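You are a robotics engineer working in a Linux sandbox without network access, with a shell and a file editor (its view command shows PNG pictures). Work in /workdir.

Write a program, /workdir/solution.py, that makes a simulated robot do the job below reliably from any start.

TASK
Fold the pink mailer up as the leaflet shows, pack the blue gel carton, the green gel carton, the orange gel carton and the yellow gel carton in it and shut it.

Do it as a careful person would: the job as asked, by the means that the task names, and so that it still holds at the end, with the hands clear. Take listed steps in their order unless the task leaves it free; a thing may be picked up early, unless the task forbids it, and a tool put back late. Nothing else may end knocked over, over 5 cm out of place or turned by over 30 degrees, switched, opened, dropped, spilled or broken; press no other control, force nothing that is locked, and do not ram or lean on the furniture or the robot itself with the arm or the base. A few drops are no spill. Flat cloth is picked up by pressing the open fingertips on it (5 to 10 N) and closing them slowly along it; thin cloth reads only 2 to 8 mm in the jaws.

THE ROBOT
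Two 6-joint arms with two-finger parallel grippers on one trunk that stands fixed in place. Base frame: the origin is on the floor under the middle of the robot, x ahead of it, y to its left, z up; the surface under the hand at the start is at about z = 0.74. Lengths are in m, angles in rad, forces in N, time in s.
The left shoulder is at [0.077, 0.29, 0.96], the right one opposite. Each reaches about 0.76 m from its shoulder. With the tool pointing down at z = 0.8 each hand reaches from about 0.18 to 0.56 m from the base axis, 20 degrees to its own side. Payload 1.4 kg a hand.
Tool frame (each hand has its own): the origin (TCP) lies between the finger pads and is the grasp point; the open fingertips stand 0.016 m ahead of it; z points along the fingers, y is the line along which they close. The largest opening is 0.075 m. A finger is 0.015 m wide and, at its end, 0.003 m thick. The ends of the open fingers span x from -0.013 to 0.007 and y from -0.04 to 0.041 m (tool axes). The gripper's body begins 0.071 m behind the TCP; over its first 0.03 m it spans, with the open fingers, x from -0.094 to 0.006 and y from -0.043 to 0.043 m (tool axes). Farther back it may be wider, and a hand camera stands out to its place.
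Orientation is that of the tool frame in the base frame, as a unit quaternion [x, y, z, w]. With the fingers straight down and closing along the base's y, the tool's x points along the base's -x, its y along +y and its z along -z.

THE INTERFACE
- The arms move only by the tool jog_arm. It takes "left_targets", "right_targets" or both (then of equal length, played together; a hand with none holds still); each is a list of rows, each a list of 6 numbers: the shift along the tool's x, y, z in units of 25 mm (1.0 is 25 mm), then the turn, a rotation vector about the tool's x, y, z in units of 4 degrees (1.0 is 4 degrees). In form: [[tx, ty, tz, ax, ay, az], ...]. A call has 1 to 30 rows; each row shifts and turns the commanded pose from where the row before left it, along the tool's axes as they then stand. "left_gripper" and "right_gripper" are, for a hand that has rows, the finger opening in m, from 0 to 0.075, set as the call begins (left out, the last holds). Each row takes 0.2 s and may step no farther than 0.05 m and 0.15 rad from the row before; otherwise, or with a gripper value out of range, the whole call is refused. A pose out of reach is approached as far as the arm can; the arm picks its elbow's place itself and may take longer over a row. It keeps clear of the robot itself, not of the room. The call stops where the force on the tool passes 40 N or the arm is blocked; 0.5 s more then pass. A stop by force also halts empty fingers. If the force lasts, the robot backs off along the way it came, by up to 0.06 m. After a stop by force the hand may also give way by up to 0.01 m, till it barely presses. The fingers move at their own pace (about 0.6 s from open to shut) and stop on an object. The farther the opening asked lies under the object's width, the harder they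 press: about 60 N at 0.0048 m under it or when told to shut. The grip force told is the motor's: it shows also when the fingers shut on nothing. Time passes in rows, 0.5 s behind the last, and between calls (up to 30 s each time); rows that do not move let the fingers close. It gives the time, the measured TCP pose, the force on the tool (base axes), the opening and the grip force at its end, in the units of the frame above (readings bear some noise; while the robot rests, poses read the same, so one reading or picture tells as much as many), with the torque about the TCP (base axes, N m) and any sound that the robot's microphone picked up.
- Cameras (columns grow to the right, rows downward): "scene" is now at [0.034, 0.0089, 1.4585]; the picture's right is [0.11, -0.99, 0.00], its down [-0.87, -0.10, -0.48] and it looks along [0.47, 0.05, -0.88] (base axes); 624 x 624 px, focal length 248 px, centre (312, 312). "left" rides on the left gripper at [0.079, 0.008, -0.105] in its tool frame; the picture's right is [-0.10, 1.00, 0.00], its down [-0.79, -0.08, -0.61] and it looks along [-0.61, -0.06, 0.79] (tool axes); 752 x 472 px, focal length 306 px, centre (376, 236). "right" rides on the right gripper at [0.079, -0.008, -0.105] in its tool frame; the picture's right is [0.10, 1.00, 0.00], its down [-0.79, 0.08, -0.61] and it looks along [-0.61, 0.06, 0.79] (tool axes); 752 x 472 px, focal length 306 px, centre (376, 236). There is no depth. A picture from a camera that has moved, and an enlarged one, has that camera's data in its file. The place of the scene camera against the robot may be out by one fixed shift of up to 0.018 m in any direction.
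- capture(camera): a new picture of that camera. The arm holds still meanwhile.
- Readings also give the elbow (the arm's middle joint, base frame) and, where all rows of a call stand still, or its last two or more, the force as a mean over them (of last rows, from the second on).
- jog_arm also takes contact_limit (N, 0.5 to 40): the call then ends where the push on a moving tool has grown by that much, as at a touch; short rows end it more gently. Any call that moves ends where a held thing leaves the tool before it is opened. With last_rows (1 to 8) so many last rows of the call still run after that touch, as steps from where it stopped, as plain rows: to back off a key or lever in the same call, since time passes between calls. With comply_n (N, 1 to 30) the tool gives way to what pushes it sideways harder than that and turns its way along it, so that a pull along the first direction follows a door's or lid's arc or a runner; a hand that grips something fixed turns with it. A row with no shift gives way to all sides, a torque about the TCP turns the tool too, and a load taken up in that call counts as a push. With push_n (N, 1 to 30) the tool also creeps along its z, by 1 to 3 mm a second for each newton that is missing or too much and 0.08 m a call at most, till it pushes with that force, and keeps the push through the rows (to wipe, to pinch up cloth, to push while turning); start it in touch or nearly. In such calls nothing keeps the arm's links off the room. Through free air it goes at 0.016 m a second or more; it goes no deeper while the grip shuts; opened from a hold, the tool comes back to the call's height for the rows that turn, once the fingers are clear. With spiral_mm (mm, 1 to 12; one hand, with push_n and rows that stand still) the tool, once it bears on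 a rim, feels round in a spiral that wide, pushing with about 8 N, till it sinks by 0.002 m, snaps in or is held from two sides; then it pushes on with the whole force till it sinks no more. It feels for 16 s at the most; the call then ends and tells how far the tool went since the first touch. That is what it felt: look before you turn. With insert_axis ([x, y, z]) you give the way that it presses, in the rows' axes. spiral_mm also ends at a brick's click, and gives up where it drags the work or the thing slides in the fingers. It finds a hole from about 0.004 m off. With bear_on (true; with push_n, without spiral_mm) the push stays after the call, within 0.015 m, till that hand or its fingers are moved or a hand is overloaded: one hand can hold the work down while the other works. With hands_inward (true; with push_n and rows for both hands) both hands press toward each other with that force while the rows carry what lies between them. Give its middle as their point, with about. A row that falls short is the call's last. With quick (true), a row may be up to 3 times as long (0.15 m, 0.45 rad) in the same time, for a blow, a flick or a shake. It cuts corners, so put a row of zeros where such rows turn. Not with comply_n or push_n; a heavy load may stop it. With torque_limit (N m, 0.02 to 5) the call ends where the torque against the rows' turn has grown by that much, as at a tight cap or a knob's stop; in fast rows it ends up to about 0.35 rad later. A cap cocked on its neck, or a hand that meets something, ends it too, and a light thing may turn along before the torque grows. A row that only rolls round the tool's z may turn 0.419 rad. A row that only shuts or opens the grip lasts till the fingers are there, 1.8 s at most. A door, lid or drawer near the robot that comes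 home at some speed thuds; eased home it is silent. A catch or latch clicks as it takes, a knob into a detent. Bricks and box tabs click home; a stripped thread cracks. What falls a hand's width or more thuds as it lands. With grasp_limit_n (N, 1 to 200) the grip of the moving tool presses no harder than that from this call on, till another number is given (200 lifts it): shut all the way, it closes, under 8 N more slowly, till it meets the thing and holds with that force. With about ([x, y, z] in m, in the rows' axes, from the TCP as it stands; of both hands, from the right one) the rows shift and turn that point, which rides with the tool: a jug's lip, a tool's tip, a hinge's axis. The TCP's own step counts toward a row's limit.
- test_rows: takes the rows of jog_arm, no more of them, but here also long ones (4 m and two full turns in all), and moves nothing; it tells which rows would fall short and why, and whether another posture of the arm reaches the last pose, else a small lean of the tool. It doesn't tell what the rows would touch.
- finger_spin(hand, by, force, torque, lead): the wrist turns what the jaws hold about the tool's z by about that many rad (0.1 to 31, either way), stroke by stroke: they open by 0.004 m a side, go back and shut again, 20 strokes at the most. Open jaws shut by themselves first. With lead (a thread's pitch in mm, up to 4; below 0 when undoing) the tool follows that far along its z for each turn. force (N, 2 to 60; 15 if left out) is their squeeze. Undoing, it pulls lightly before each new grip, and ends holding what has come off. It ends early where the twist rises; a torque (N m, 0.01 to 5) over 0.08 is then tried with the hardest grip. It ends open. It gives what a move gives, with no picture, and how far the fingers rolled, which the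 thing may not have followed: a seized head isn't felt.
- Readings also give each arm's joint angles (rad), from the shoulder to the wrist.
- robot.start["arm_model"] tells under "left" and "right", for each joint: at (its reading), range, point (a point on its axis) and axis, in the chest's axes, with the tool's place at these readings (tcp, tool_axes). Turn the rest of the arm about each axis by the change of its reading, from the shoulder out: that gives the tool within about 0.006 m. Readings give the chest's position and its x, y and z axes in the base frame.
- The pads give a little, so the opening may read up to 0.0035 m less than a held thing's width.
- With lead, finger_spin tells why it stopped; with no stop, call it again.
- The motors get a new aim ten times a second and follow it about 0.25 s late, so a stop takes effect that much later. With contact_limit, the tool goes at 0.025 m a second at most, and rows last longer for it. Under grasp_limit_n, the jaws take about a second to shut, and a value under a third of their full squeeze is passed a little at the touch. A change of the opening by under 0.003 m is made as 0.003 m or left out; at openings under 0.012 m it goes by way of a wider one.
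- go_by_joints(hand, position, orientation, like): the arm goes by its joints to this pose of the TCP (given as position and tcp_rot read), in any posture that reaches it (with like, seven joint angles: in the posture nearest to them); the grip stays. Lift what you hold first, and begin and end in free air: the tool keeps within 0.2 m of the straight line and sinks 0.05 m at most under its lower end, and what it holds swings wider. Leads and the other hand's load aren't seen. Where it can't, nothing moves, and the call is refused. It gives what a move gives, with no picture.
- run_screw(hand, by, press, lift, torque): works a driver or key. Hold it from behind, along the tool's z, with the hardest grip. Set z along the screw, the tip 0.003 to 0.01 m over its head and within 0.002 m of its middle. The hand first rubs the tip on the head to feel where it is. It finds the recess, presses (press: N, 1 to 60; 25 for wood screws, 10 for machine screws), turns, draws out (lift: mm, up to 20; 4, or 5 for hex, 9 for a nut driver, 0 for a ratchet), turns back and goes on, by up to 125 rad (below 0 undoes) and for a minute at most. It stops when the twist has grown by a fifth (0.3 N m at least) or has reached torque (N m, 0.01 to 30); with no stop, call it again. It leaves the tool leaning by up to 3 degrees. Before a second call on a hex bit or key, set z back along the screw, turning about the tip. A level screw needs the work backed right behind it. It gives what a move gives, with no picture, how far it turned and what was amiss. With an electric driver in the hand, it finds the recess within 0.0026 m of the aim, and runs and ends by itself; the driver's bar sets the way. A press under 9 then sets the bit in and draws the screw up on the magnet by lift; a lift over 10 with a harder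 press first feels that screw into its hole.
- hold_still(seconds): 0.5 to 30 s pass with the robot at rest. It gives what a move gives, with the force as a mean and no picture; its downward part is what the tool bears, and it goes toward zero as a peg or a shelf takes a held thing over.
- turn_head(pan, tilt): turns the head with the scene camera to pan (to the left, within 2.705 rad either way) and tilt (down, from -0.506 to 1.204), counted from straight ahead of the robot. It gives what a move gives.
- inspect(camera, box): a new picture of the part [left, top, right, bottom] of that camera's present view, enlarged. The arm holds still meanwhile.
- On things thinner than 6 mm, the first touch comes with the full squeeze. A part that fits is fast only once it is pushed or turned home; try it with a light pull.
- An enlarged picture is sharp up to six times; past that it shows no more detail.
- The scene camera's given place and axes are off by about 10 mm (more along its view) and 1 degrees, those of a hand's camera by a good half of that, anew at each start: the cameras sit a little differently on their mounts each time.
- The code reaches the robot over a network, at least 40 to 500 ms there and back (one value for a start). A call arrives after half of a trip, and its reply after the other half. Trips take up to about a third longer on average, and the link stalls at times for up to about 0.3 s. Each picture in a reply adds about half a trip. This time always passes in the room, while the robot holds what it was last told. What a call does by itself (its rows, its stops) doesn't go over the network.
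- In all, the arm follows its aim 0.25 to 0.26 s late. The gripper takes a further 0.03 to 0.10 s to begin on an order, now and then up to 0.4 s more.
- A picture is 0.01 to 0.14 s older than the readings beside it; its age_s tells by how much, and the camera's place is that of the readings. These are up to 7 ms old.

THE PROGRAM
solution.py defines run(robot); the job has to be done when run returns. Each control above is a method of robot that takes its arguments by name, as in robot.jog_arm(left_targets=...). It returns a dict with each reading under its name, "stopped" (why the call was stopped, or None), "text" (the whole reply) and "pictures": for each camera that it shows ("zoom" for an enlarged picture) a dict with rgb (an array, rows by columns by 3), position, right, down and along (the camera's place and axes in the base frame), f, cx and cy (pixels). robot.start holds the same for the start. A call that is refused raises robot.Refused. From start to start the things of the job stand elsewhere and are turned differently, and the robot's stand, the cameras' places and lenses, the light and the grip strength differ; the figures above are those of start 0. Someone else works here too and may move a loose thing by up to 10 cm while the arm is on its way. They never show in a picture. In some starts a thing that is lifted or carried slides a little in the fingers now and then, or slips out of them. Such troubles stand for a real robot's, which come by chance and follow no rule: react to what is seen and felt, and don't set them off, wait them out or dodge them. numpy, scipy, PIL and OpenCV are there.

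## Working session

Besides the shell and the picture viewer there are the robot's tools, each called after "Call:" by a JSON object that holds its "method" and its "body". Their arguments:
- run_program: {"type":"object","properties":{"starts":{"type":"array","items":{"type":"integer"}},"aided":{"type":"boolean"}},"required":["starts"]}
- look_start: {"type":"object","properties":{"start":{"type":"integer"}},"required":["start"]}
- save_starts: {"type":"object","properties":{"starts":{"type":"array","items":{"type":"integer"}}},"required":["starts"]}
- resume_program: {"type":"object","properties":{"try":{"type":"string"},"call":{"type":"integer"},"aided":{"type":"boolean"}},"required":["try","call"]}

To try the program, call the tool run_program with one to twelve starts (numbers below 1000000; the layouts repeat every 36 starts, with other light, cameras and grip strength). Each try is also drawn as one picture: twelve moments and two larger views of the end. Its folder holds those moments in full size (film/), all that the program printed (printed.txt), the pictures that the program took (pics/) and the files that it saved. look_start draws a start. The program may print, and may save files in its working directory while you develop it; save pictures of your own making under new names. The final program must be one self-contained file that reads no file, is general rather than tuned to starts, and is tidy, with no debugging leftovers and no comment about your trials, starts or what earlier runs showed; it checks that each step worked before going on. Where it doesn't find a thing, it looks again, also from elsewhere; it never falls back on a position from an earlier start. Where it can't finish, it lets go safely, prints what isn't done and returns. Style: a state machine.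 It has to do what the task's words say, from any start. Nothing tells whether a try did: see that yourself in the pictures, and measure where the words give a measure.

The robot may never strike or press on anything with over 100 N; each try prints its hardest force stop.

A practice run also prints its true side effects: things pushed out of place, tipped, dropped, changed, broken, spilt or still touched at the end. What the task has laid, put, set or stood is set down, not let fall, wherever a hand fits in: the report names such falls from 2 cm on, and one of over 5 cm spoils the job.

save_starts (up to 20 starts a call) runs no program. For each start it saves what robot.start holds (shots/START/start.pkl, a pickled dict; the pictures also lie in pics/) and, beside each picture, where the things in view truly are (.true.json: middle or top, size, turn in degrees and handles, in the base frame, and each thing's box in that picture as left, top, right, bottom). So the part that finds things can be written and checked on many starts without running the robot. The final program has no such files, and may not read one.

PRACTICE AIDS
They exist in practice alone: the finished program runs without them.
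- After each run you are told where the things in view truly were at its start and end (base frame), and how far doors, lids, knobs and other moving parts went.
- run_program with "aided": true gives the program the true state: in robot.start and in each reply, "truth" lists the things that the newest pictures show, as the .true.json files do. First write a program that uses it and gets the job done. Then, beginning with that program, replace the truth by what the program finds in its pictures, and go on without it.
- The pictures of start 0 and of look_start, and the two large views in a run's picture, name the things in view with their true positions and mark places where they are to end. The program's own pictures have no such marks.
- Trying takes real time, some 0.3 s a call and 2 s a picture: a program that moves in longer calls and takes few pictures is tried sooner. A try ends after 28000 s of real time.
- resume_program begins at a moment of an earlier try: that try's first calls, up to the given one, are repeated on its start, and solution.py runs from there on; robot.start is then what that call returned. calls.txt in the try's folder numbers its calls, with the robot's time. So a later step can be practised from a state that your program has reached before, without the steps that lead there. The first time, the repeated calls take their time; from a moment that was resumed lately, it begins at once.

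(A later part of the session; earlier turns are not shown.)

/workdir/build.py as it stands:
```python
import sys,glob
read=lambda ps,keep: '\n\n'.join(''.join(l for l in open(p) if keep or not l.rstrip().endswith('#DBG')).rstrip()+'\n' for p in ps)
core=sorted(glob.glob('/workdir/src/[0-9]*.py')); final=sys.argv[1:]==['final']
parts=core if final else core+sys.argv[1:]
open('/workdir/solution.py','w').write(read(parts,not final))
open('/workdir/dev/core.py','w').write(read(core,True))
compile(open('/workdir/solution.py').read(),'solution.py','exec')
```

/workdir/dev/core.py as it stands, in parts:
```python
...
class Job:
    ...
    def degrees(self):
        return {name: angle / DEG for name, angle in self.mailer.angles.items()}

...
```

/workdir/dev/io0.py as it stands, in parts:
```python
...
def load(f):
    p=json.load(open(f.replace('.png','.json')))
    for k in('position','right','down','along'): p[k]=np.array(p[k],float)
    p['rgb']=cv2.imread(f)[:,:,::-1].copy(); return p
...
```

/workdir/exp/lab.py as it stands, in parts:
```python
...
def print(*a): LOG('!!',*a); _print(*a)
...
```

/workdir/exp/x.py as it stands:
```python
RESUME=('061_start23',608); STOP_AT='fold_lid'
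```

```bash
cd /workdir && cat src/60_hands.py; cat dev/n.sh
```

```text
# ---------------------------------------------------------------- carrying out the tracks

PARKED = np.array([1.2, -0.1, 1.9, 1.3, 0.0, 0.0])


class Hands:
    """Takes the arms along their plans."""

    def __init__(self, body):
        self.body, self.mailer, self.table, self.busy = body, None, Table(), []

    def arm(self, plan):
        return self.body.arms[plan.side < 0]

    def go(self, arm, q, room=32.0):
        scene = Scene(self.mailer, self.table, self.body.other(arm).balls())
        self.body.move(arm, timed(find_path(scene, arm.side, arm.opening, arm.aim, q, room), scene, arm.side, arm.opening))

    def park(self, arm):
        parked = PARKED * (arm.side, 1, 1, 1, 1, 1)
        if abs(arm.aim - parked).max() > 0.05:
            self.go(arm, parked)
            self.body.anchor(arm, arm.command)

    def slide(self, arm, corners, step=8.0, **options):
        """Take the fingertips along straight lines from where they are through some postures."""
        self.body.move(arm, straight([arm.aim, *corners], arm.side, step)[0], **options)

    def stay(self, arm, rows, force=None, spot=TIP, **options):
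        self.body.move(arm, [arm.aim] * rows, force, spot, **options)

    def draw_back(self, arm, distance):
        tcp, axes = tool_pose(arm.aim, arm.side)
        q = joints_for(tcp - distance * axes[:, 2], axes, arm.side)
        q = [q for q in (q, joints_for(tcp + distance * UP, axes, arm.side)) if joint_room(q) > 0]
        self.slide(arm, q[:1] or [arm.aim - (0, distance / 400, 0, 0, 0, 0)])

    def approach(self, plan):
        """Bring an arm to the first station of its plan."""
        arm = self.arm(plan)
        if arm not in self.busy:
            self.busy.append(arm)
            arm.opening = plan.track.stations[0].gap
            self.go(arm, plan.q[0])
        return arm

    def reach(self, plan):
        """Bring an arm to the second station of its plan."""
        arm = self.approach(plan)
        self.slide(arm, plan.q[1:2], grasp_limit_n=200)
        self.body.settle(arm)
        return arm

    def pry(self, plan):
        """Lift a flat panel by its edge far enough to leave it standing off the table."""
        arm, body, facts = self.reach(plan), self.body, plan.track.facts
        panel, width, inner = PANELS[facts['name']], facts['width'], facts['inner'][plan.ways[0]]
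        tcp, axes = tool_pose(plan.q[2], arm.side)
        rolls = np.arange(0, facts['top'] + BOARD / width, 1.5 * DEG)
        path = arm.posture(tcp + axes @ (TIP + inner),
                           turn(np.multiply.outer(rolls, self.mailer.way(panel.parent, panel.axis))) @ axes, TIP + inner)
        presses = np.outer(pry_press(facts['squeeze'], rolls), -UP)
        press = presses[0]
        body.move(arm, [plan.q[2]] * 3, press / 4, TIP - 0.3 * inner)
        arm.opening = width - 1
        self.stay(arm, 2, press / 4, TIP - 0.3 * inner)
        self.stay(arm, 4, np.outer([0.4, 0.7, 1, 1], press), TIP + 0.2 * inner)
        arm.opening = width - 16
        self.stay(arm, 4, press, TIP + 0.2 * inner, grasp_limit_n=facts['squeeze'])
        self.stay(arm, 3, press, TIP + np.outer([0.5, 0.8, 1], inner))
        self.note('shut', arm)  #DBG
        for part in np.array_split(np.arange(len(path)), 3):
            if arm.gap > arm.opening + 0.8:
                body.move(arm, path[part], presses[part], TIP + inner)
                press = presses[part[-1]]
                self.note('roll', arm)  #DBG
        if arm.gap > arm.opening + 0.8:
            body.wait(6)
        self.stay(arm, 5, np.outer([0.8, 0.6, 0.4, 0.2, 0.1], press), TIP + inner)
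        arm.opening = min(arm.gap + 6, 75.0)
        self.stay(arm, 2)
        self.draw_back(arm, 35.0)
        self.note('off', arm)  #DBG

    def pushes(self, plan, first, last, step=4.0):
        """Postures, forces and their spots for the rows from one station of a plan to another."""
        stations, ways = plan.track.stations[first:last + 1], plan.ways[first:last + 1]
        path, progress = straight(plan.q[np.r_[first:last + 1, last]], plan.side, step, step * 0.6 * DEG)
        forces = [np.zeros(3) if station.force is None else self.mailer.axes @ station.force for station in stations]
        return path, between(forces, progress), between([s.spot[way] for s, way in zip(stations, ways)], progress)

    def follow(self, plan, first, last, **options):
        self.body.move(self.arm(plan), *self.pushes(plan, first, last), **options)
        self.note('at %d' % last, self.arm(plan))  #DBG

    def steer(self, plan, first, last, rows=5):
        """Follow stations in short moves, and after each make up for what the card has pushed the arm aside."""
        arm, (path, forces, spots) = self.arm(plan), self.pushes(plan, first, last)
        start, end = (plan.track.stations[k].gap for k in (first, last))
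        count = min(len(path), max(1 + len(path) // (rows + 1), int(abs(end - start) / 5)))
        for part in np.array_split(np.arange(len(path)), count):
            gap = start + (end - start) * (part.mean() + 1) / len(path)
            arm.opening = 0.0 if gap < 6 else max(gap, 12.5)
            self.body.move(arm, path[part], forces[part], spots[part])
            arm.correct()
        self.note('at %d' % last, arm)  #DBG

    def relax(self, arm):
        for share in (0.5, 0.0):
            arm.bias = share * arm.bias
            self.stay(arm, 1)

    def pinch(self, arm, q, force=200):
        """Shut the fingers on a panel while going to a posture."""
        arm.opening = 0.0
        self.body.move(arm, np.r_[np.linspace(arm.aim, q, 4)[1:], [q] * 3], grasp_limit_n=force)
        self.note('pinch', arm)  #DBG
        if not 0.3 * BOARD < arm.gap < 3 * BOARD:
            raise Trouble('the fingers missed the card')

    def overfold(self, plan, force=200):
        """Pinch a wall and fold it far over, wait till its crease has given, bring it back and let go."""
        arm, top = self.reach(plan), len(plan.q) - 6
        self.pinch(arm, plan.q[2], force)
        for k in range(2, top, 2):
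            self.follow(plan, k, min(k + 2, top))
        self.body.wait(9)
        self.note('held', arm, True)  #DBG
        self.follow(plan, top, top + 4)
        arm.opening = plan.track.stations[-1].gap
        self.stay(arm, 2)
        self.slide(arm, plan.q[-1:])
        self.note('off', arm)  #DBG

    def hold(self, plan):
        """Press the mailer down, and follow the stations that are left with the same force."""
        arm, stations = self.reach(plan), plan.track.stations
        force, spot = stations[2].force, stations[2].spot[plan.ways[2]]
        self.slide(arm, plan.q[2:3], 4.0)
        self.note('touch', arm)  #DBG
        self.stay(arm, 6, np.outer([0.15, 0.3, 0.5, 0.75, 1, 1], force), spot)
        self.note('hold', arm)  #DBG
        for k in range(3, len(stations) - 1):
            force = force + np.clip(0.2 * arm.lag * (1, 1, 0), -1, 1)
            arm.opening = stations[k].gap
            self.body.move(arm, plan.q[k], force, spot)
            self.note('cinch', arm)  #DBG

    def unhold(self, plan):
        arm, station = self.arm(plan), plan.track.stations[2]
        self.stay(arm, 5, np.outer([0.75, 0.5, 0.3, 0.15, 0], station.force), station.spot[plan.ways[2]])
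        self.slide(arm, plan.q[-1:])

    def work(self, action, plan, holder=None):
        """Carry out a plan, with the other hand holding the mailer if there is a plan for that."""
        if holder:
            self.hold(holder)
        self.mailer = self.mailer.folded(plan.track.stations[0].mailer.angles)
        result = action(plan)
        self.mailer = self.mailer.folded(plan.track.stations[-1].mailer.angles)
        if holder:
            self.unhold(holder)
        return result

    def stroke(self, plan):
        """Push a panel far over with the fingertips and wait till its crease has given."""
        arm, top = self.reach(plan), len(plan.q) - 5
        for k in range(1, top, 3):
            self.steer(plan, k, min(k + 3, top))
        for _ in range(3):
            self.body.wait(2)
            arm.correct()
            self.stay(arm, 1, *[part[-1] for part in self.pushes(plan, top, top)[1:]])
        self.note('held', arm, True)  #DBG
        self.steer(plan, top, top + 3)
        self.relax(arm)
        self.slide(arm, plan.q[-1:])

    def roll(self, plan):
        """Roll a side flap over the ears, squeeze the double wall flat and work it down till its tabs have clicked."""
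        arm, stations, self.body.heard = self.reach(plan), plan.track.stations, ''
        for k in range(1, len(stations) - 5):
            self.steer(plan, k, k + 1)
            if np.linalg.norm(arm.lag) > 18:
                raise Trouble('the side wall is stuck')
        self.relax(arm)
        for squeeze in (9, 12, 7, 14, 10):
            if not self.clicked():
                self.seat(plan, squeeze)
        arm.opening = stations[-1].gap
        self.stay(arm, 2, grasp_limit_n=200)
        self.slide(arm, plan.q[-2:])
        return self.clicked()

    def clicked(self):
        return self.body.heard.count('click') >= 2

    def squeeze(self, arm, q):
        """Take the open jaws to a posture round a double wall and shut them hard."""
        arm.opening = max(arm.gap + 4, 16.0)
        self.stay(arm, 1, grasp_limit_n=200)
        self.slide(arm, [q])
        self.body.settle(arm, 1.5)
        arm.opening = 0.0
        self.stay(arm, 4)
        self.note('squeezed', arm)  #DBG

    def seat(self, plan, squeeze):
        """Stroke a double wall downward with a light grip.

        Squeezed flat, the tabs stand on the outer lips of their slots. So the tool is canted till the jaws gape a little,
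        which lets the foot of the inner wall come away from the ears.
        """
        arm, (deep, top, bottom) = self.arm(plan), plan.q[-5:-2]
        for _ in range(2):
            if arm.gap > 3 * BOARD + 2.5:
                self.squeeze(arm, deep)
        self.squeeze(arm, top)
        flat, lever, press = arm.gap, plan.track.stations[-3].spot[plan.ways[-3]] - TIP, 0.8 * squeeze
        cant, floor = 0.8, tool_pose(bottom, arm.side)[0][2]
        self.stay(arm, 3, grasp_limit_n=squeeze)
        for q in np.linspace(top, bottom, 13)[1:]:
            if self.clicked() or arm.pose[0][2] < floor:
                break
            self.body.move(arm, [q] * 2, -UP * press, TIP + lever * cant * 1.3 * squeeze / press)
            self.note('seat %.1f %.0f' % (cant, press), arm)  #DBG
            cant = np.clip(cant + 0.25 * (arm.gap < flat + 1.6) - 0.2 * (arm.gap > flat + 2.5), 0, 2.2)
            press = np.clip(press - np.clip(0.8 * arm.lag[2], -3, 3), 4, 24)
        self.stay(arm, 1)

    def close(self, plan):
        """Bring the lid down with its tuck flap bent in, and press it home."""
        arm, home = self.reach(plan), len(plan.q) - 3
        for k in range(1, home):
            self.steer(plan, k, k + 1)
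        self.body.wait(10)
        self.note('held', arm, True)  #DBG
        self.steer(plan, home, home + 1)
        self.relax(arm)
        self.slide(arm, plan.q[-1:])

    def drag(self, plan, end):
        """Slide the mailer over the table, by its front wall or by pressing on it."""
        arm, push = self.reach(plan), plan.track.stations[2].force
        if push is None:
            self.pinch(arm, plan.q[2])
            self.slide(arm, plan.q[3:-2], 6.0)
            self.body.settle(arm)
        else:
            self.slide(arm, plan.q[2:3], 4.0)
            self.stay(arm, 3, np.outer([0.4, 0.8, 1], push))
            path = straight(plan.q[2:-2], arm.side, 6.0)[0]
            for part in np.array_split(path, 1 + len(path) // 7) + [path[-1:]] * 2:
                self.body.move(arm, part, push)
                push = np.r_[np.clip(push + 0.15 * arm.lag, -5, 5)[:2], push[2]]
            self.note('pushed', arm)  #DBG
            self.stay(arm, 3, np.outer([0.6, 0.3, 0], push))
        self.mailer, arm.opening = end, plan.track.stations[-1].gap
        self.stay(arm, 2)
        self.note('dragged', arm)  #DBG
        self.slide(arm, plan.q[-1:])

    def rake(self, plan):
        """Draw a carton sideways."""
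        arm = self.reach(plan)
        self.slide(arm, plan.q[2:4], 3.0)
        self.body.settle(arm)
        self.slide(arm, plan.q[4:], 6.0)

    def carry(self, plan, unmoved):
        """Take a carton, bring it to its place and set it down; or back, should the mailer have been moved meanwhile."""
        arm, stations, facts, way = self.arm(plan), plan.track.stations, plan.track.facts, plan.ways[0]
        load = np.c_[(CARTON_BALLS[:, :3] - facts['spot'][way]) @ facts['grip'][way] + TIP, CARTON_BALLS[:, 3]]
        scene = Scene(self.mailer, self.table, self.body.other(arm).balls(), load)
        path = timed(find_path(scene, arm.side, CARTON[1], plan.q[2], plan.q[3], 22.0), scene, arm.side, CARTON[1])
        self.slide(arm, plan.q[1:2], 5.0)
        self.body.settle(arm)
        arm.opening = 0.0
        self.stay(arm, 10, grasp_limit_n=CARTON_GRIP)
        self.note('grip', arm)  #DBG
        self.check_grip(arm)
        arm.load = load
        self.slide(arm, plan.q[2:3], 6.0)
        self.check_grip(arm)
        self.body.move(arm, path)
        if not unmoved():
            self.body.move(arm, path[::-1])
            self.slide(arm, plan.q[2:0:-1], 6.0)
            raise Trouble('the mailer has been moved')
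        self.slide(arm, plan.q[4:5], 6.0)
        self.body.settle(arm)
        self.note('above', arm)  #DBG
        self.check_grip(arm)
        self.slide(arm, plan.q[5:6], 4.0)
        self.stay(arm, 2)
        self.note('down', arm)  #DBG
        arm.load, arm.opening = None, arm.gap + stations[5].gap - CARTON[1]
        self.stay(arm, 3)
        self.slide(arm, plan.q[6:], 6.0)

    @staticmethod
    def grips(arm):
        return CARTON[1] - 6 < arm.gap < CARTON[1] + 5

    def check_grip(self, arm):
        if not self.grips(arm):
            raise Trouble('the carton is not in the fingers')

    def let_go(self):
        """Set down what a hand holds, take all force off the card and draw the hands back, the last one to work first."""
        while self.busy:
            arm = self.busy.pop()
            load, arm.load, arm.bias, arm.aim = arm.load, None, np.zeros(6), arm.q
            self.stay(arm, 3)
            if load is not None and self.grips(arm):
                tcp, axes = arm.pose
                lower = joints_for(tcp - UP * (placed(load, tcp, axes)[:, 2].min() - TABLE - CARTON[2] / 2), axes, arm.side)
                if joint_room(lower) > 0:
                    with contextlib.suppress(Trouble):
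                        self.slide(arm, [lower], 4.0, contact_limit=6)
            arm.opening = min(arm.gap + 10, 75.0)
            self.stay(arm, 3)
            self.draw_back(arm, 40.0)

    def clear(self):
        """Take both hands away from the mailer, beginning with the one that came last."""
        for arm in self.busy[::-1] + list(self.body.arms):
            self.park(arm)
        self.busy = []
#!/bin/bash
# short view of a run's notes: n.sh RUN
for f in /workdir/runs/$1*/notes.txt; do echo "--- $(basename $(dirname $f))"; grep -E '^(##|!!|   STOP|   SOUND)' $f | sed -E 's/ fit \[.*//; s/^## //; s/\((middle)\) //; s/left /L/; s/right /R/; s/ moved [0-4]( |$)/ /' | cut -c1-${2:-150}; done
```

```bash
cd /workdir && echo "RESUME=('073_start23',826); STOP_AT=None" > exp/x.py && python3 build.py exp/lab.py exp/x.py && tail -3 runs/073_start23/notes.txt
```

```text
## c826 roll side (left) LR 0.1 -> F=89 B=91 Lo=90 Lt=80 Li=99 | (419,59,-11) moved 1 fit [-4.4 -2.5 -1.5] 275/69
!! Trouble in fold_lid: stop
!! Not done: stopped in fold_lid; the mailer is not shut; cartons not packed: blue, green, orange, yellow.
```

Call:
{"method": "resume_program", "body": {"try": "073_start23", "call": 826, "aided": true}}

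```text
start 23: the program ran to its end; ended at 2327 s after 483 calls; force stops 0; side effects: none; picture: runs/074_start23/film.png
truly, at the start (base frame, m): pink mailer middle [0.314, 0.207, 0.741], turned -37.0 degrees; blue gel carton middle [0.581, 0.038, 0.766], turned -164.0 degrees; pink mailer inside top [0.317, 0.21, 0.743], turned -37.0 degrees; green gel carton middle [0.596, -0.031, 0.766], turned -169.0 degrees; orange gel carton middle [0.611, -0.099, 0.766], turned -166.0 degrees; yellow gel carton middle [0.627, -0.167, 0.766], turned -170.0 degrees; pink mailer back wall middle [0.373, 0.285, 0.741], turned to -0.0 degrees (shut 90.0, open 0.0); pink mailer front wall middle [0.256, 0.128, 0.741], turned to 0.0 degrees (shut 90.0, open 0.0); pink mailer left outer wall middle [0.203, 0.291, 0.741], turned to 0.0 degrees (shut 90.0, open 0.0); pink mailer right outer wall middle [0.426, 0.122, 0.741], turned to 0.0 degrees (shut 90.0, open 0.0); pink mailer left back ear middle [0.265, 0.365, 0.741], turned to 0.0 degrees (shut 90.0, open 0.0); pink mailer right back ear middle [0.48, 0.203, 0.741], turned to 0.0 degrees (shut 90.0, open 0.0); pink mailer left wall top middle [0.175, 0.312, 0.741], turned to 0.0 degrees (shut 90.0, open 0.0); pink mailer lid middle [0.431, 0.362, 0.741], turned to 0.0 degrees (shut 90.0, open 0.0); pink mailer right wall top middle [0.454, 0.101, 0.741], turned to 0.0 degrees (shut 90.0, open 0.0); pink mailer right front ear middle [0.364, 0.048, 0.741], turned to -0.0 degrees (shut 90.0, open 0.0)
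truly, at the end (base frame, m): pink mailer middle [0.364, 0.077, 0.741], turned -91.0 degrees; teal face towel middle [0.181, 0.703, 0.762], its own corners [[0.196, 0.82, 0.745], [0.204, 0.686, 0.743], [0.249, 0.725, 0.753], [0.032, 0.713, 0.743]], 24% lying open; pink mailer left front ear middle [0.329, 0.183, 0.772], turned to 89.6 degrees (shut 90.0, open 0.0); pink mailer left wall top middle [0.366, 0.182, 0.805], turned to 80.7 degrees (shut 90.0, open 0.0)
truly, parts that move: pink mailer back wall turns from 90 (shut) to 0 (open) degrees: -0 at the start, -0 to 91.3 on the way, 91.1 at the end; pink mailer front wall turns from 90 (shut) to 0 (open) degrees: 0 at the start, 0 to 90 on the way, 89.3 at the end; pink mailer left outer wall turns from 90 (shut) to 0 (open) degrees: 0 at the start, 0 to 90.4 on the way, 89.6 at the end; pink mailer right outer wall turns from 90 (shut) to 0 (open) degrees: 0 at the start, 0 to 90.4 on the way, 89.6 at the end; pink mailer left back ear turns from 90 (shut) to 0 (open) degrees: 0 at the start, 0 to 99.1 on the way, 89.6 at the end; pink mailer right back ear turns from 90 (shut) to 0 (open) degrees: 0 at the start, 0 to 0 on the way, 0 at the end; pink mailer left wall top turns from 90 (shut) to 0 (open) degrees: 0 at the start, 0 to 98.9 on the way, 80.7 at the end; pink mailer lid turns from 90 (shut) to 0 (open) degrees: 0 at the start, -32.5 to 90.9 on the way, 90.9 at the end
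Done: the mailer is folded, packed and shut.
t 2327 calls 1309 cpu 27
```

```bash
cd /workdir && dev/n.sh 074; grep -E "carton|grip|above|down|check" runs/074_start23/notes.txt | cut -c1-150 | tail -45
```

```text
--- 074_start23
c828  -> F=89 B=91 Lo=90 Lt=80 Li=99 | (419,60,-11) 
c955 seat side (left) LR 0.2 -> F=90 B=90 Lo=90 Lt=81 Li=98 | (419,60,-10) 
c976 drag to [400.  60.   0.] L 0.0 ->  | (404,59,0) 
c1007 fold tuck RL 0.0 -> lid=-17 tuck=71 | (404,59,0) 
c1050 fold wing (Rwing) RL 0.0 -> tuck=65 Rw=90 | (404,59,0) 
c1098 fold wing (Lwing) LR 0.0 -> tuck=61 Lw=90 | (404,59,0) 
c1121 drag to [380. 100.   0.] L 0.0 ->  | (381,99,0) 
c1150 pack yellow R 0.0 ->  | (381,99,0) 
c1181 pack orange R 0.0 ->  | (381,99,0) 
c1213 pack green R 0.0 ->  | (381,99,0) 
c1246 pack blue R 0.1 ->  | (381,99,0) 
c1267 drag to [380.  60.   0.] L 0.0 ->  | (383,62,1) 
c1304 close L 0.1 -> lid=91 tuck=89 | (373,65,-3) moved 10
c1307 (look) ->  | (373,65,-3) 
!! Done: the mailer is folded, packed and shut.
   check 239 2
   check 241 5
   check 185 2
   check 231 2
   check 187 1
   check 177 2
   carton [ 626.5 -187.8  766. ] hand [1.2 1.4] 1 true [-15.8  -7.9] 3
   check 271 1
 grip    r c1135 gap 36.5 lag -1 -2 -2 rot -0 0 0 F -1 1 -2 |  | mv -2 3 2 
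   check 142 1
 above   r c1144 gap 36.2 lag -1 2 2 rot 0 0 -0 F 0 1 0 |  | mv -2 3 2 
 down    r c1146 gap 35.7 lag 0 -1 2 rot -0 -0 -0 F -0 2 -4 |  | mv -2 3 2 
   carton [ 614.  -119.2  766. ] hand [-0.6  0.6] 2 true [-12.8  -7. ] 3
   check 271 1
 grip    r c1165 gap 35.4 lag -2 -2 -3 rot -0 0 1 F 0 -1 2 |  | mv -2 3 2 
   check 119 1
 above   r c1174 gap 35.4 lag -0 -1 -3 rot -0 0 -0 F 0 -1 2 |  | mv -2 3 2 
 down    r c1176 gap 35.4 lag 3 -4 1 rot -1 -1 0 F -2 2 -3 |  | mv -2 3 2 
   carton [600.7 -50.4 766. ] hand [-1.5 -0. ] 1 true [-10.7  -6.9] 3
   check 271 1
 grip    r c1197 gap 35.7 lag 3 -1 -6 rot -0 -0 -0 F 1 -1 3 |  | mv -2 3 2 
   check 137 1
 above   r c1206 gap 35.7 lag -1 -2 -0 rot -0 -0 0 F 0 -0 3 |  | mv -2 3 2 
 down    r c1208 gap 35.7 lag 1 -2 -2 rot -0 -0 -0 F -0 1 -3 |  | mv -2 3 2 
   carton [588.   18.2 766. ] hand [0.8 1.7] 1 true [9.1 6.9] 3
   check 259 4
 grip    r c1229 gap 36.0 lag -1 -2 -2 rot -0 0 1 F 0 -1 2 |  | mv -2 3 2 
   check 116 0
 above   r c1239 gap 35.4 lag -1 -1 1 rot -0 0 0 F -0 -0 0 |  | mv -2 3 2 
 down    r c1241 gap 35.4 lag 2 -2 0 rot -0 -0 0 F -0 1 -2 |  | mv -2 3 2 
   check 192 2
   check 258 2
```

View /workdir/runs/074_start23/film.png

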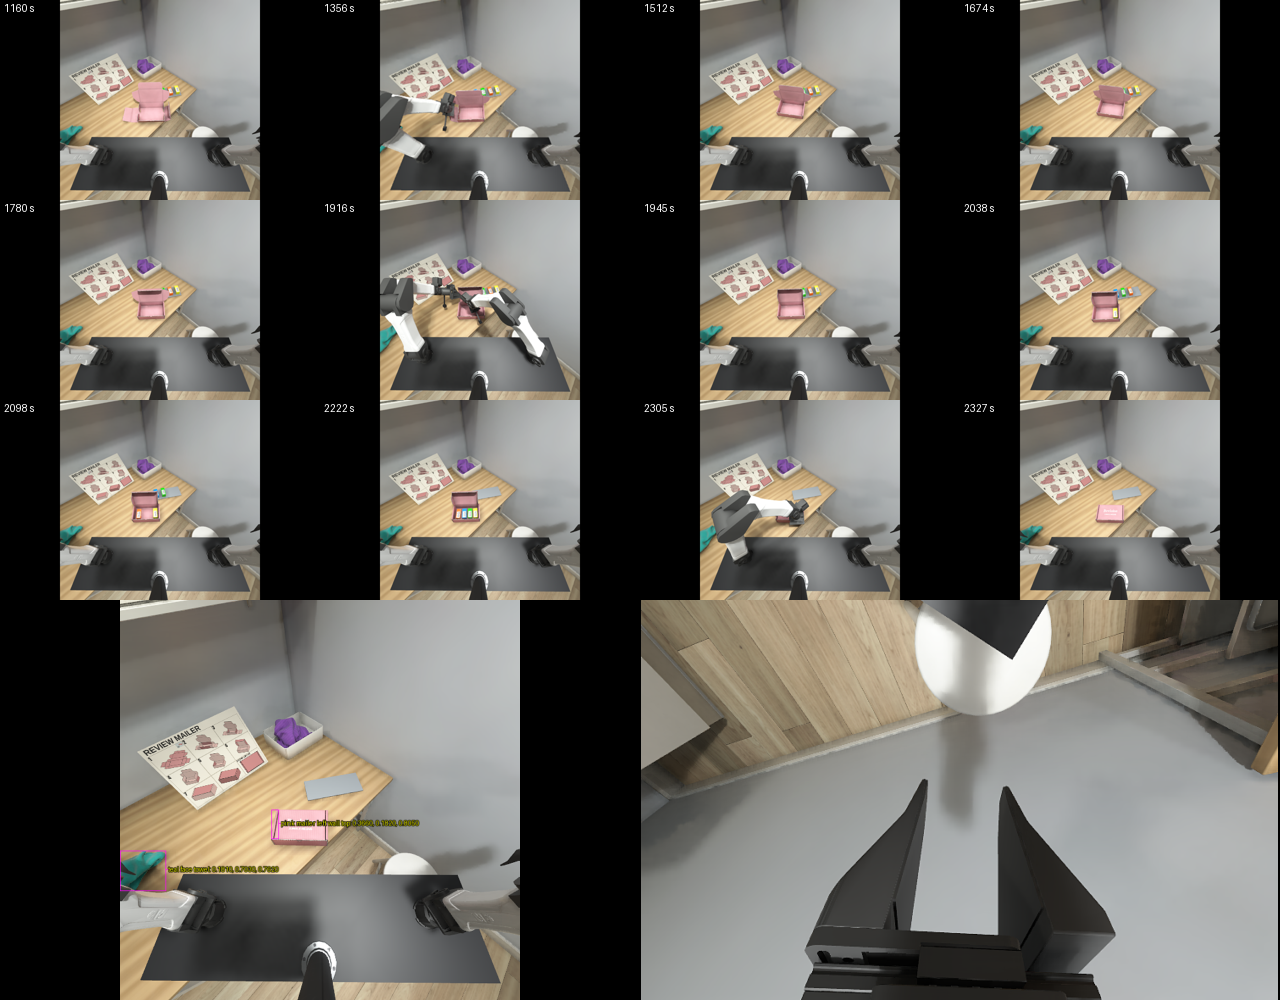

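```bash
cd /workdir; ls runs/074_start23; grep -E "RBE" runs/061_start23/notes.txt | grep '##' | cut -c1-200
```

```text
calls.txt
film
film.png
meta.pkl
notes.txt
pics
printed.txt
solution.py
## c488 fold ear (right back ear) RL 0.0 -> B=69 RBE=91 | (380,58,-1) moved 0 fit [-5.6 -1.3 -1.6] 329/17
```

```bash
cd /workdir && python3 -c "
import pickle,numpy as np
for r in('073_start23','074_start23'):
  m=pickle.load(open('runs/%s/meta.pkl'%r,'rb'))
  for l in m['looks']:
    print(l['call'],l['line'][:20],{k:(round(np.degrees(v)),l['when'][k]) for k,v in l['true'].items() if 'back ear' in k})
"; ls runs/074_start23/pics | head -5;  ls runs/074_start23/pics | wc -l; cat src/56_eyes.py | sed -n 1,50p
```

```text
610  {'right back ear': (91, 0), 'left back ear': (91, 0)}
678 roll first side (rig {'right back ear': (90, 674), 'left back ear': (91, 676)}
726 lift side (left) LR  {'right back ear': (90, 674), 'left back ear': (91, 723)}
746 curl side (left) L 0 {'right back ear': (90, 674), 'left back ear': (91, 744)}
767 drag to [420.  60. - {'right back ear': (90, 674), 'left back ear': (91, 765)}
826 roll side (left) LR  {'right back ear': (90, 674), 'left back ear': (90, 821)}
828  {'right back ear': (90, 0), 'left back ear': (90, 0)}
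955 seat side (left) LR  {'right back ear': (90, 0), 'left back ear': (90, 0)}
976 drag to [400.  60.   {'right back ear': (90, 0), 'left back ear': (90, 0)}
1007 fold tuck (middle) R {'right back ear': (90, 0), 'left back ear': (90, 0)}
1050 fold wing (right win {'right back ear': (90, 0), 'left back ear': (90, 0)}
1098 fold wing (left wing {'right back ear': (90, 0), 'left back ear': (90, 0)}
1121 drag to [380. 100.   {'right back ear': (90, 0), 'left back ear': (90, 0)}
1150 pack yellow R 0.0 {'right back ear': (90, 0), 'left back ear': (90, 0)}
1181 pack orange R 0.0 {'right back ear': (90, 0), 'left back ear': (90, 0)}
1213 pack green R 0.0 {'right back ear': (90, 0), 'left back ear': (90, 0)}
1246 pack blue R 0.1 {'right back ear': (90, 0), 'left back ear': (90, 0)}
1267 drag to [380.  60.   {'right back ear': (90, 0), 'left back ear': (90, 0)}
1304 close (middle) L 0.1 {'right back ear': (90, 0), 'left back ear': (90, 0)}
1307 (look) {'right back ear': (90, 0), 'left back ear': (90, 0)}
1019_scene.json
1019_scene.png
1020_zoom.json
1020_zoom.png
1023_zoom.json
136
# ---------------------------------------------------------------- the cameras and their calibration

CALIBRATION_SPREAD = np.r_[[2 * DEG] * 6, [6.0] * 3, [0.6 * DEG] * 3]
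ARM_NOISE = np.repeat([0.7, 0.2 * DEG], 3)
FAR_REACHES, NEAR_REACHES = (30, 20, 12, 8, 5, 3, 3), (12, 8, 5, 3, 3)


class Eyes:
    """Takes pictures, and knows where the cameras truly are and how they show the wood."""

    def __init__(self, body):
        self.body, self.robot, self.camera, self.last, self.wood = body, body.robot, None, None, {}
        for arm in body.arms:
            tcp, axes = tool_pose(arm.reading, arm.side)
            place, camera_axes = camera_of(self.robot.start['pictures'][arm.name])
            arm.mount = (place - tcp) @ axes, axes.T @ camera_axes

    def hidden(self, carrier=None):
        balls = [arm.balls() + (0, 0, 0, 10) for arm in self.body.arms if arm is not carrier]
        balls += [placed(arm.load, *arm.pose) + (0, 0, 0, 6) for arm in self.body.arms if arm.load is not None]
        if carrier:
            balls.append(placed(hand_balls(carrier.gap, FINE_FINGER) + (0, 0, 0, 5), *carrier.pose))
        return np.vstack(balls)

    def aim_head(self, pan):
        self.body.take(self.robot.turn_head(pan=pan, tilt=1.0))
        self.body.wait(1)
        self.camera = None

    def wide(self):
        picture = self.robot.capture(camera='scene')['pictures']['scene']
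        self.camera = self.camera or camera_of(picture)
        self.last = View(picture, self.camera, self.hidden())
        return self.last

    def close(self, points, margin):
        """An enlarged picture of some points and what lies within a margin round them."""
        wide = self.last.seen_from(*self.camera)
        pixels = wide.pixels(np.reshape(points, (-1, 1, 3)) + margin * np.vstack([np.eye(2, 3), -np.eye(2, 3)])).reshape(-1, 2)
        full = min(wide.open.shape)
        size = int(np.clip(np.ptp(pixels, axis=0).max(), full / 6, full))
        left, top = np.clip((pixels.min(0) + pixels.max(0) - size) / 2, 0, full - size).astype(int).tolist()
        picture = self.robot.inspect(camera='scene', box=[left, top, left + size, top + size])['pictures']['zoom']
        return View(picture, self.camera, self.hidden())

    def hand(self, arm):
        self.body.wait(0.5)
        return View(self.robot.capture(camera=arm.name)['pictures'][arm.name], arm.camera(arm.q), self.hidden(arm))
```

```bash
cd /workdir
echo "RESUME=None; STOP_AT=None; DETAIL=False" > exp/x.py && python3 build.py exp/lab.py exp/x.py
```

```text
(no output)
```

Call:
{"method": "run_program", "body": {"starts": [0,2,15], "aided": true}}

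```text
start 0: the program ran to its end; ended at 2495 s after 1229 calls; force stops 0; side effects: none; picture: runs/075_start0/film.png
truly, at the start (base frame, m): pink mailer middle [0.347, 0.139, 0.741], turned -13.0 degrees; blue gel carton middle [0.666, -0.195, 0.766], turned 9.0 degrees; pink mailer inside top [0.348, 0.143, 0.743], turned -13.0 degrees; green gel carton middle [0.659, -0.125, 0.766], turned 4.0 degrees; orange gel carton middle [0.651, -0.056, 0.766], turned 7.0 degrees; yellow gel carton middle [0.644, 0.014, 0.766], turned 3.0 degrees; pink mailer front wall middle [0.325, 0.043, 0.741], turned to 0.0 degrees (shut 90.0, open 0.0); pink mailer left outer wall middle [0.21, 0.17, 0.741], turned to 0.0 degrees (shut 90.0, open 0.0); pink mailer back wall middle [0.369, 0.234, 0.741], turned to -0.0 degrees (shut 90.0, open 0.0); pink mailer left front ear middle [0.194, 0.075, 0.741], turned to -0.0 degrees (shut 90.0, open 0.0); pink mailer left back ear middle [0.237, 0.263, 0.741], turned to 0.0 degrees (shut 90.0, open 0.0); pink mailer right outer wall middle [0.483, 0.107, 0.741], turned to 0.0 degrees (shut 90.0, open 0.0); pink mailer right front ear middle [0.456, 0.014, 0.741], turned to -0.0 degrees (shut 90.0, open 0.0); pink mailer right back ear middle [0.5, 0.203, 0.741], turned to 0.0 degrees (shut 90.0, open 0.0); pink mailer lid middle [0.391, 0.328, 0.741], turned to 0.0 degrees (shut 90.0, open 0.0); pink mailer right wall top middle [0.517, 0.099, 0.741], turned to 0.0 degrees (shut 90.0, open 0.0)
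truly, at the end (base frame, m): pink mailer middle [0.383, 0.059, 0.741], turned -92.0 degrees; blue gel carton middle [0.377, -0.012, 0.761], turned -2.0 degrees; pink mailer inside top [0.387, 0.059, 0.743], turned -92.0 degrees; green gel carton middle [0.659, -0.127, 0.766], turned 5.0 degrees; orange gel carton middle [0.669, -0.081, 0.766], turned 18.0 degrees; yellow gel carton middle [0.383, 0.124, 0.761], turned -2.0 degrees; teal face towel middle [0.181, 0.632, 0.762], its own corners [[0.196, 0.749, 0.745], [0.204, 0.615, 0.743], [0.249, 0.655, 0.753], [0.032, 0.642, 0.743]], 24% lying open; pink mailer left front ear middle [0.35, 0.166, 0.772], turned to 89.6 degrees (shut 90.0, open 0.0)
truly, parts that move: pink mailer front wall turns from 90 (shut) to 0 (open) degrees: 0 at the start, 0 to 138.6 on the way, 89.5 at the end; pink mailer left outer wall turns from 90 (shut) to 0 (open) degrees: 0 at the start, -0.1 to 90.4 on the way, 89.6 at the end; pink mailer back wall turns from 90 (shut) to 0 (open) degrees: -0 at the start, -0 to 134.9 on the way, 89.2 at the end; pink mailer left front ear turns from 90 (shut) to 0 (open) degrees: -0 at the start, -5.9 to 152.9 on the way, 89.6 at the end; pink mailer left back ear turns from 90 (shut) to 0 (open) degrees: 0 at the start, -13.1 to 150.5 on the way, 89.6 at the end; pink mailer right outer wall turns from 90 (shut) to 0 (open) degrees: 0 at the start, -0.1 to 90.7 on the way, 89.6 at the end; pink mailer right front ear turns from 90 (shut) to 0 (open) degrees: -0 at the start, -5.9 to 152.4 on the way, 89.6 at the end; pink mailer right back ear turns from 90 (shut) to 0 (open) degrees: 0 at the start, -0.9 to 151.5 on the way, 89.6 at the end
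Trouble in fold_walls: the fingers missed the card
Trouble in fold_walls: the mailer has been moved
Trouble in fold_walls: the fingers missed the card
Trouble in fold_walls: the fingers missed the card
Trouble in fold_walls: the fingers missed the card
Trouble in fold_walls: the fingers missed the card
Trouble in pack: no carton can be reached
Trouble in pack: no carton can be reached
Trouble in pack: no carton can be reached
Trouble in pack: no carton can be reached
Trouble in pack: no carton can be reached
Trouble in pack: no carton can be reached
Trouble in pack: no carton can be reached
Trouble in pack: no carton can be reached
Trouble in pack: no carton can be reached
Trouble in pack: no carton can be reached
Trouble in pack: no carton can be reached
Trouble in pack: no carton can be reached
Trouble in pack: no carton can be reached
Trouble in pack: no carton can be reached
Trouble in pack: no carton can be reached
Trouble in pack: no carton can be reached
Trouble in pack: no carton can be reached
Trouble in pack: no carton can be reached
Trouble in pack: no carton can be reached
Trouble in pack: no carton can be reached
Not done: stopped in pack; the mailer is not shut; cartons not packed: green, orange.
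t 2426 calls 1229 cpu 99

start 2: the program ran to its end; ended at 431 s after 216 calls; force stops 0; side effects: none; picture: runs/075_start2/film.png
truly, at the start (base frame, m): pink mailer middle [0.293, -0.092, 0.741], turned -86.0 degrees; blue gel carton middle [0.495, -0.426, 0.766], turned -168.0 degrees; pink mailer inside top [0.297, -0.091, 0.743], turned -86.0 degrees; green gel carton middle [0.506, -0.495, 0.766], turned -173.0 degrees; orange gel carton middle [0.518, -0.564, 0.766], turned -170.0 degrees; yellow gel carton middle [0.529, -0.633, 0.766], turned -174.0 degrees; pink mailer left outer wall middle [0.283, 0.048, 0.741], turned to 0.0 degrees (shut 90.0, open 0.0); pink mailer left wall top middle [0.28, 0.083, 0.741], turned to 0.0 degrees (shut 90.0, open 0.0); pink mailer left front ear middle [0.187, 0.036, 0.741], turned to -0.0 degrees (shut 90.0, open 0.0); pink mailer left back ear middle [0.38, 0.05, 0.741], turned to 0.0 degrees (shut 90.0, open 0.0); pink mailer left inner wall middle [0.277, 0.117, 0.741], turned to 0.0 degrees (shut 90.0, open 0.0); pink mailer front wall middle [0.196, -0.099, 0.741], turned to 0.0 degrees (shut 90.0, open 0.0); pink mailer back wall middle [0.391, -0.084, 0.741], turned to -0.0 degrees (shut 90.0, open 0.0); pink mailer left lid wing middle [0.48, 0.043, 0.741], turned to 0.0 degrees (shut 90.0, open 0.0); pink mailer lid middle [0.487, -0.077, 0.741], turned to 0.0 degrees (shut 90.0, open 0.0); pink mailer right outer wall middle [0.304, -0.231, 0.741], turned to 0.0 degrees (shut 90.0, open 0.0)
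truly, at the end (base frame, m): pink mailer middle [0.358, 0.004, 0.742], turned -86.0 degrees; blue gel carton middle [0.495, -0.426, 0.766], turned -168.0 degrees; pink mailer inside top [0.362, 0.004, 0.743], turned -86.0 degrees; green gel carton middle [0.506, -0.495, 0.766], turned -173.0 degrees; orange gel carton middle [0.518, -0.564, 0.766], turned -170.0 degrees; yellow gel carton middle [0.529, -0.633, 0.766], turned -174.0 degrees; pink mailer left inner wall middle [0.344, 0.213, 0.742], turned to 0.0 degrees (shut 90.0, open 0.0); pink mailer left wall top middle [0.346, 0.179, 0.742], turned to 0.0 degrees (shut 90.0, open 0.0); pink mailer left front ear middle [0.252, 0.133, 0.742], turned to 0.0 degrees (shut 90.0, open 0.0)
truly, parts that move: pink mailer left outer wall turns from 90 (shut) to 0 (open) degrees: 0 at the start, 0 to 0 on the way, 0 at the end; pink mailer left wall top turns from 90 (shut) to 0 (open) degrees: 0 at the start, 0 to 0 on the way, 0 at the end; pink mailer left front ear turns from 90 (shut) to 0 (open) degrees: -0 at the start, -0 to -0 on the way, 0 at the end; pink mailer left back ear turns from 90 (shut) to 0 (open) degrees: 0 at the start, 0 to 0 on the way, 0 at the end; pink mailer left inner wall turns from 90 (shut) to 0 (open) degrees: 0 at the start, 0 to 0 on the way, 0 at the end; pink mailer front wall turns from 90 (shut) to 0 (open) degrees: 0 at the start, 0 to 0 on the way, 0 at the end; pink mailer back wall turns from 90 (shut) to 0 (open) degrees: -0 at the start, -0 to -0 on the way, -0 at the end; pink mailer left lid wing turns from 90 (shut) to 0 (open) degrees: 0 at the start, 0 to 0 on the way, 0 at the end
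Trouble in fold_walls: no way to pry front (middle)
Not done: stopped in fold_walls; the mailer is not shut; cartons not packed: blue, green, orange, yellow.
t 425 calls 216 cpu 59

start 15: the program ran to its end; ended at 468 s after 218 calls; force stops 0; side effects: none; picture: runs/075_start15/film.png
truly, at the start (base frame, m): pink mailer middle [0.351, 0.223, 0.741], turned -74.0 degrees; blue gel carton middle [0.557, 0.03, 0.766], turned -136.0 degrees; pink mailer inside top [0.355, 0.224, 0.743], turned -74.0 degrees; green gel carton middle [0.604, -0.022, 0.766], turned -141.0 degrees; orange gel carton middle [0.65, -0.075, 0.766], turned -138.0 degrees; yellow gel carton middle [0.697, -0.127, 0.766], turned -142.0 degrees; pink mailer front wall middle [0.257, 0.195, 0.741], turned to 0.0 degrees (shut 90.0, open 0.0); pink mailer back wall middle [0.445, 0.251, 0.741], turned to -0.0 degrees (shut 90.0, open 0.0); pink mailer left outer wall middle [0.311, 0.357, 0.741], turned to 0.0 degrees (shut 90.0, open 0.0); pink mailer left front ear middle [0.22, 0.325, 0.741], turned to -0.0 degrees (shut 90.0, open 0.0); pink mailer right outer wall middle [0.391, 0.089, 0.741], turned to 0.0 degrees (shut 90.0, open 0.0); pink mailer right front ear middle [0.296, 0.066, 0.741], turned to -0.0 degrees (shut 90.0, open 0.0); pink mailer left wall top middle [0.301, 0.391, 0.741], turned to 0.0 degrees (shut 90.0, open 0.0); pink mailer left back ear middle [0.405, 0.38, 0.741], turned to 0.0 degrees (shut 90.0, open 0.0); pink mailer right wall top middle [0.401, 0.055, 0.741], turned to 0.0 degrees (shut 90.0, open 0.0); pink mailer right back ear middle [0.482, 0.121, 0.741], turned to 0.0 degrees (shut 90.0, open 0.0)
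truly, at the end (base frame, m): pink mailer middle [0.324, 0.2, 0.742], turned -70.0 degrees; blue gel carton middle [0.557, 0.03, 0.766], turned -136.0 degrees; pink mailer inside top [0.328, 0.201, 0.743], turned -70.0 degrees; green gel carton middle [0.604, -0.022, 0.766], turned -141.0 degrees; orange gel carton middle [0.65, -0.075, 0.766], turned -138.0 degrees; yellow gel carton middle [0.697, -0.127, 0.766], turned -142.0 degrees; pink mailer left inner wall middle [0.253, 0.397, 0.742], turned to -0.0 degrees (shut 90.0, open 0.0); teal face towel middle [0.181, 0.703, 0.762], its own corners [[0.196, 0.82, 0.745], [0.204, 0.686, 0.743], [0.249, 0.725, 0.753], [0.032, 0.713, 0.743]], 24% lying open; pink mailer left wall top middle [0.265, 0.364, 0.742], turned to -0.0 degrees (shut 90.0, open 0.0); pink mailer left front ear middle [0.187, 0.294, 0.742], turned to 0.0 degrees (shut 90.0, open 0.0); pink mailer left outer wall middle [0.276, 0.332, 0.742], turned to 0.0 degrees (shut 90.0, open 0.0); pink mailer left back ear middle [0.369, 0.36, 0.742], turned to 0.0 degrees (shut 90.0, open 0.0); pink mailer front wall middle [0.232, 0.167, 0.742], turned to 0.0 degrees (shut 90.0, open 0.0); pink mailer left lid wing middle [0.467, 0.38, 0.742], turned to 0.0 degrees (shut 90.0, open 0.0)
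truly, parts that move: pink mailer front wall turns from 90 (shut) to 0 (open) degrees: 0 at the start, 0 to 0 on the way, 0 at the end; pink mailer back wall turns from 90 (shut) to 0 (open) degrees: -0 at the start, -0 to -0 on the way, -0 at the end; pink mailer left outer wall turns from 90 (shut) to 0 (open) degrees: 0 at the start, 0 to 0 on the way, 0 at the end; pink mailer left front ear turns from 90 (shut) to 0 (open) degrees: -0 at the start, -0 to -0 on the way, 0 at the end; pink mailer right outer wall turns from 90 (shut) to 0 (open) degrees: 0 at the start, 0 to 0 on the way, 0 at the end; pink mailer right front ear turns from 90 (shut) to 0 (open) degrees: -0 at the start, -0 to -0 on the way, 0 at the end; pink mailer left wall top turns from 90 (shut) to 0 (open) degrees: 0 at the start, 0 to 0 on the way, -0 at the end; pink mailer left back ear turns from 90 (shut) to 0 (open) degrees: 0 at the start, 0 to 0 on the way, 0 at the end
Trouble in fold_walls: no way to pry front (middle)
Not done: stopped in fold_walls; the mailer is not shut; cartons not packed: blue, green, orange, yellow.
t 462 calls 218 cpu 82
```

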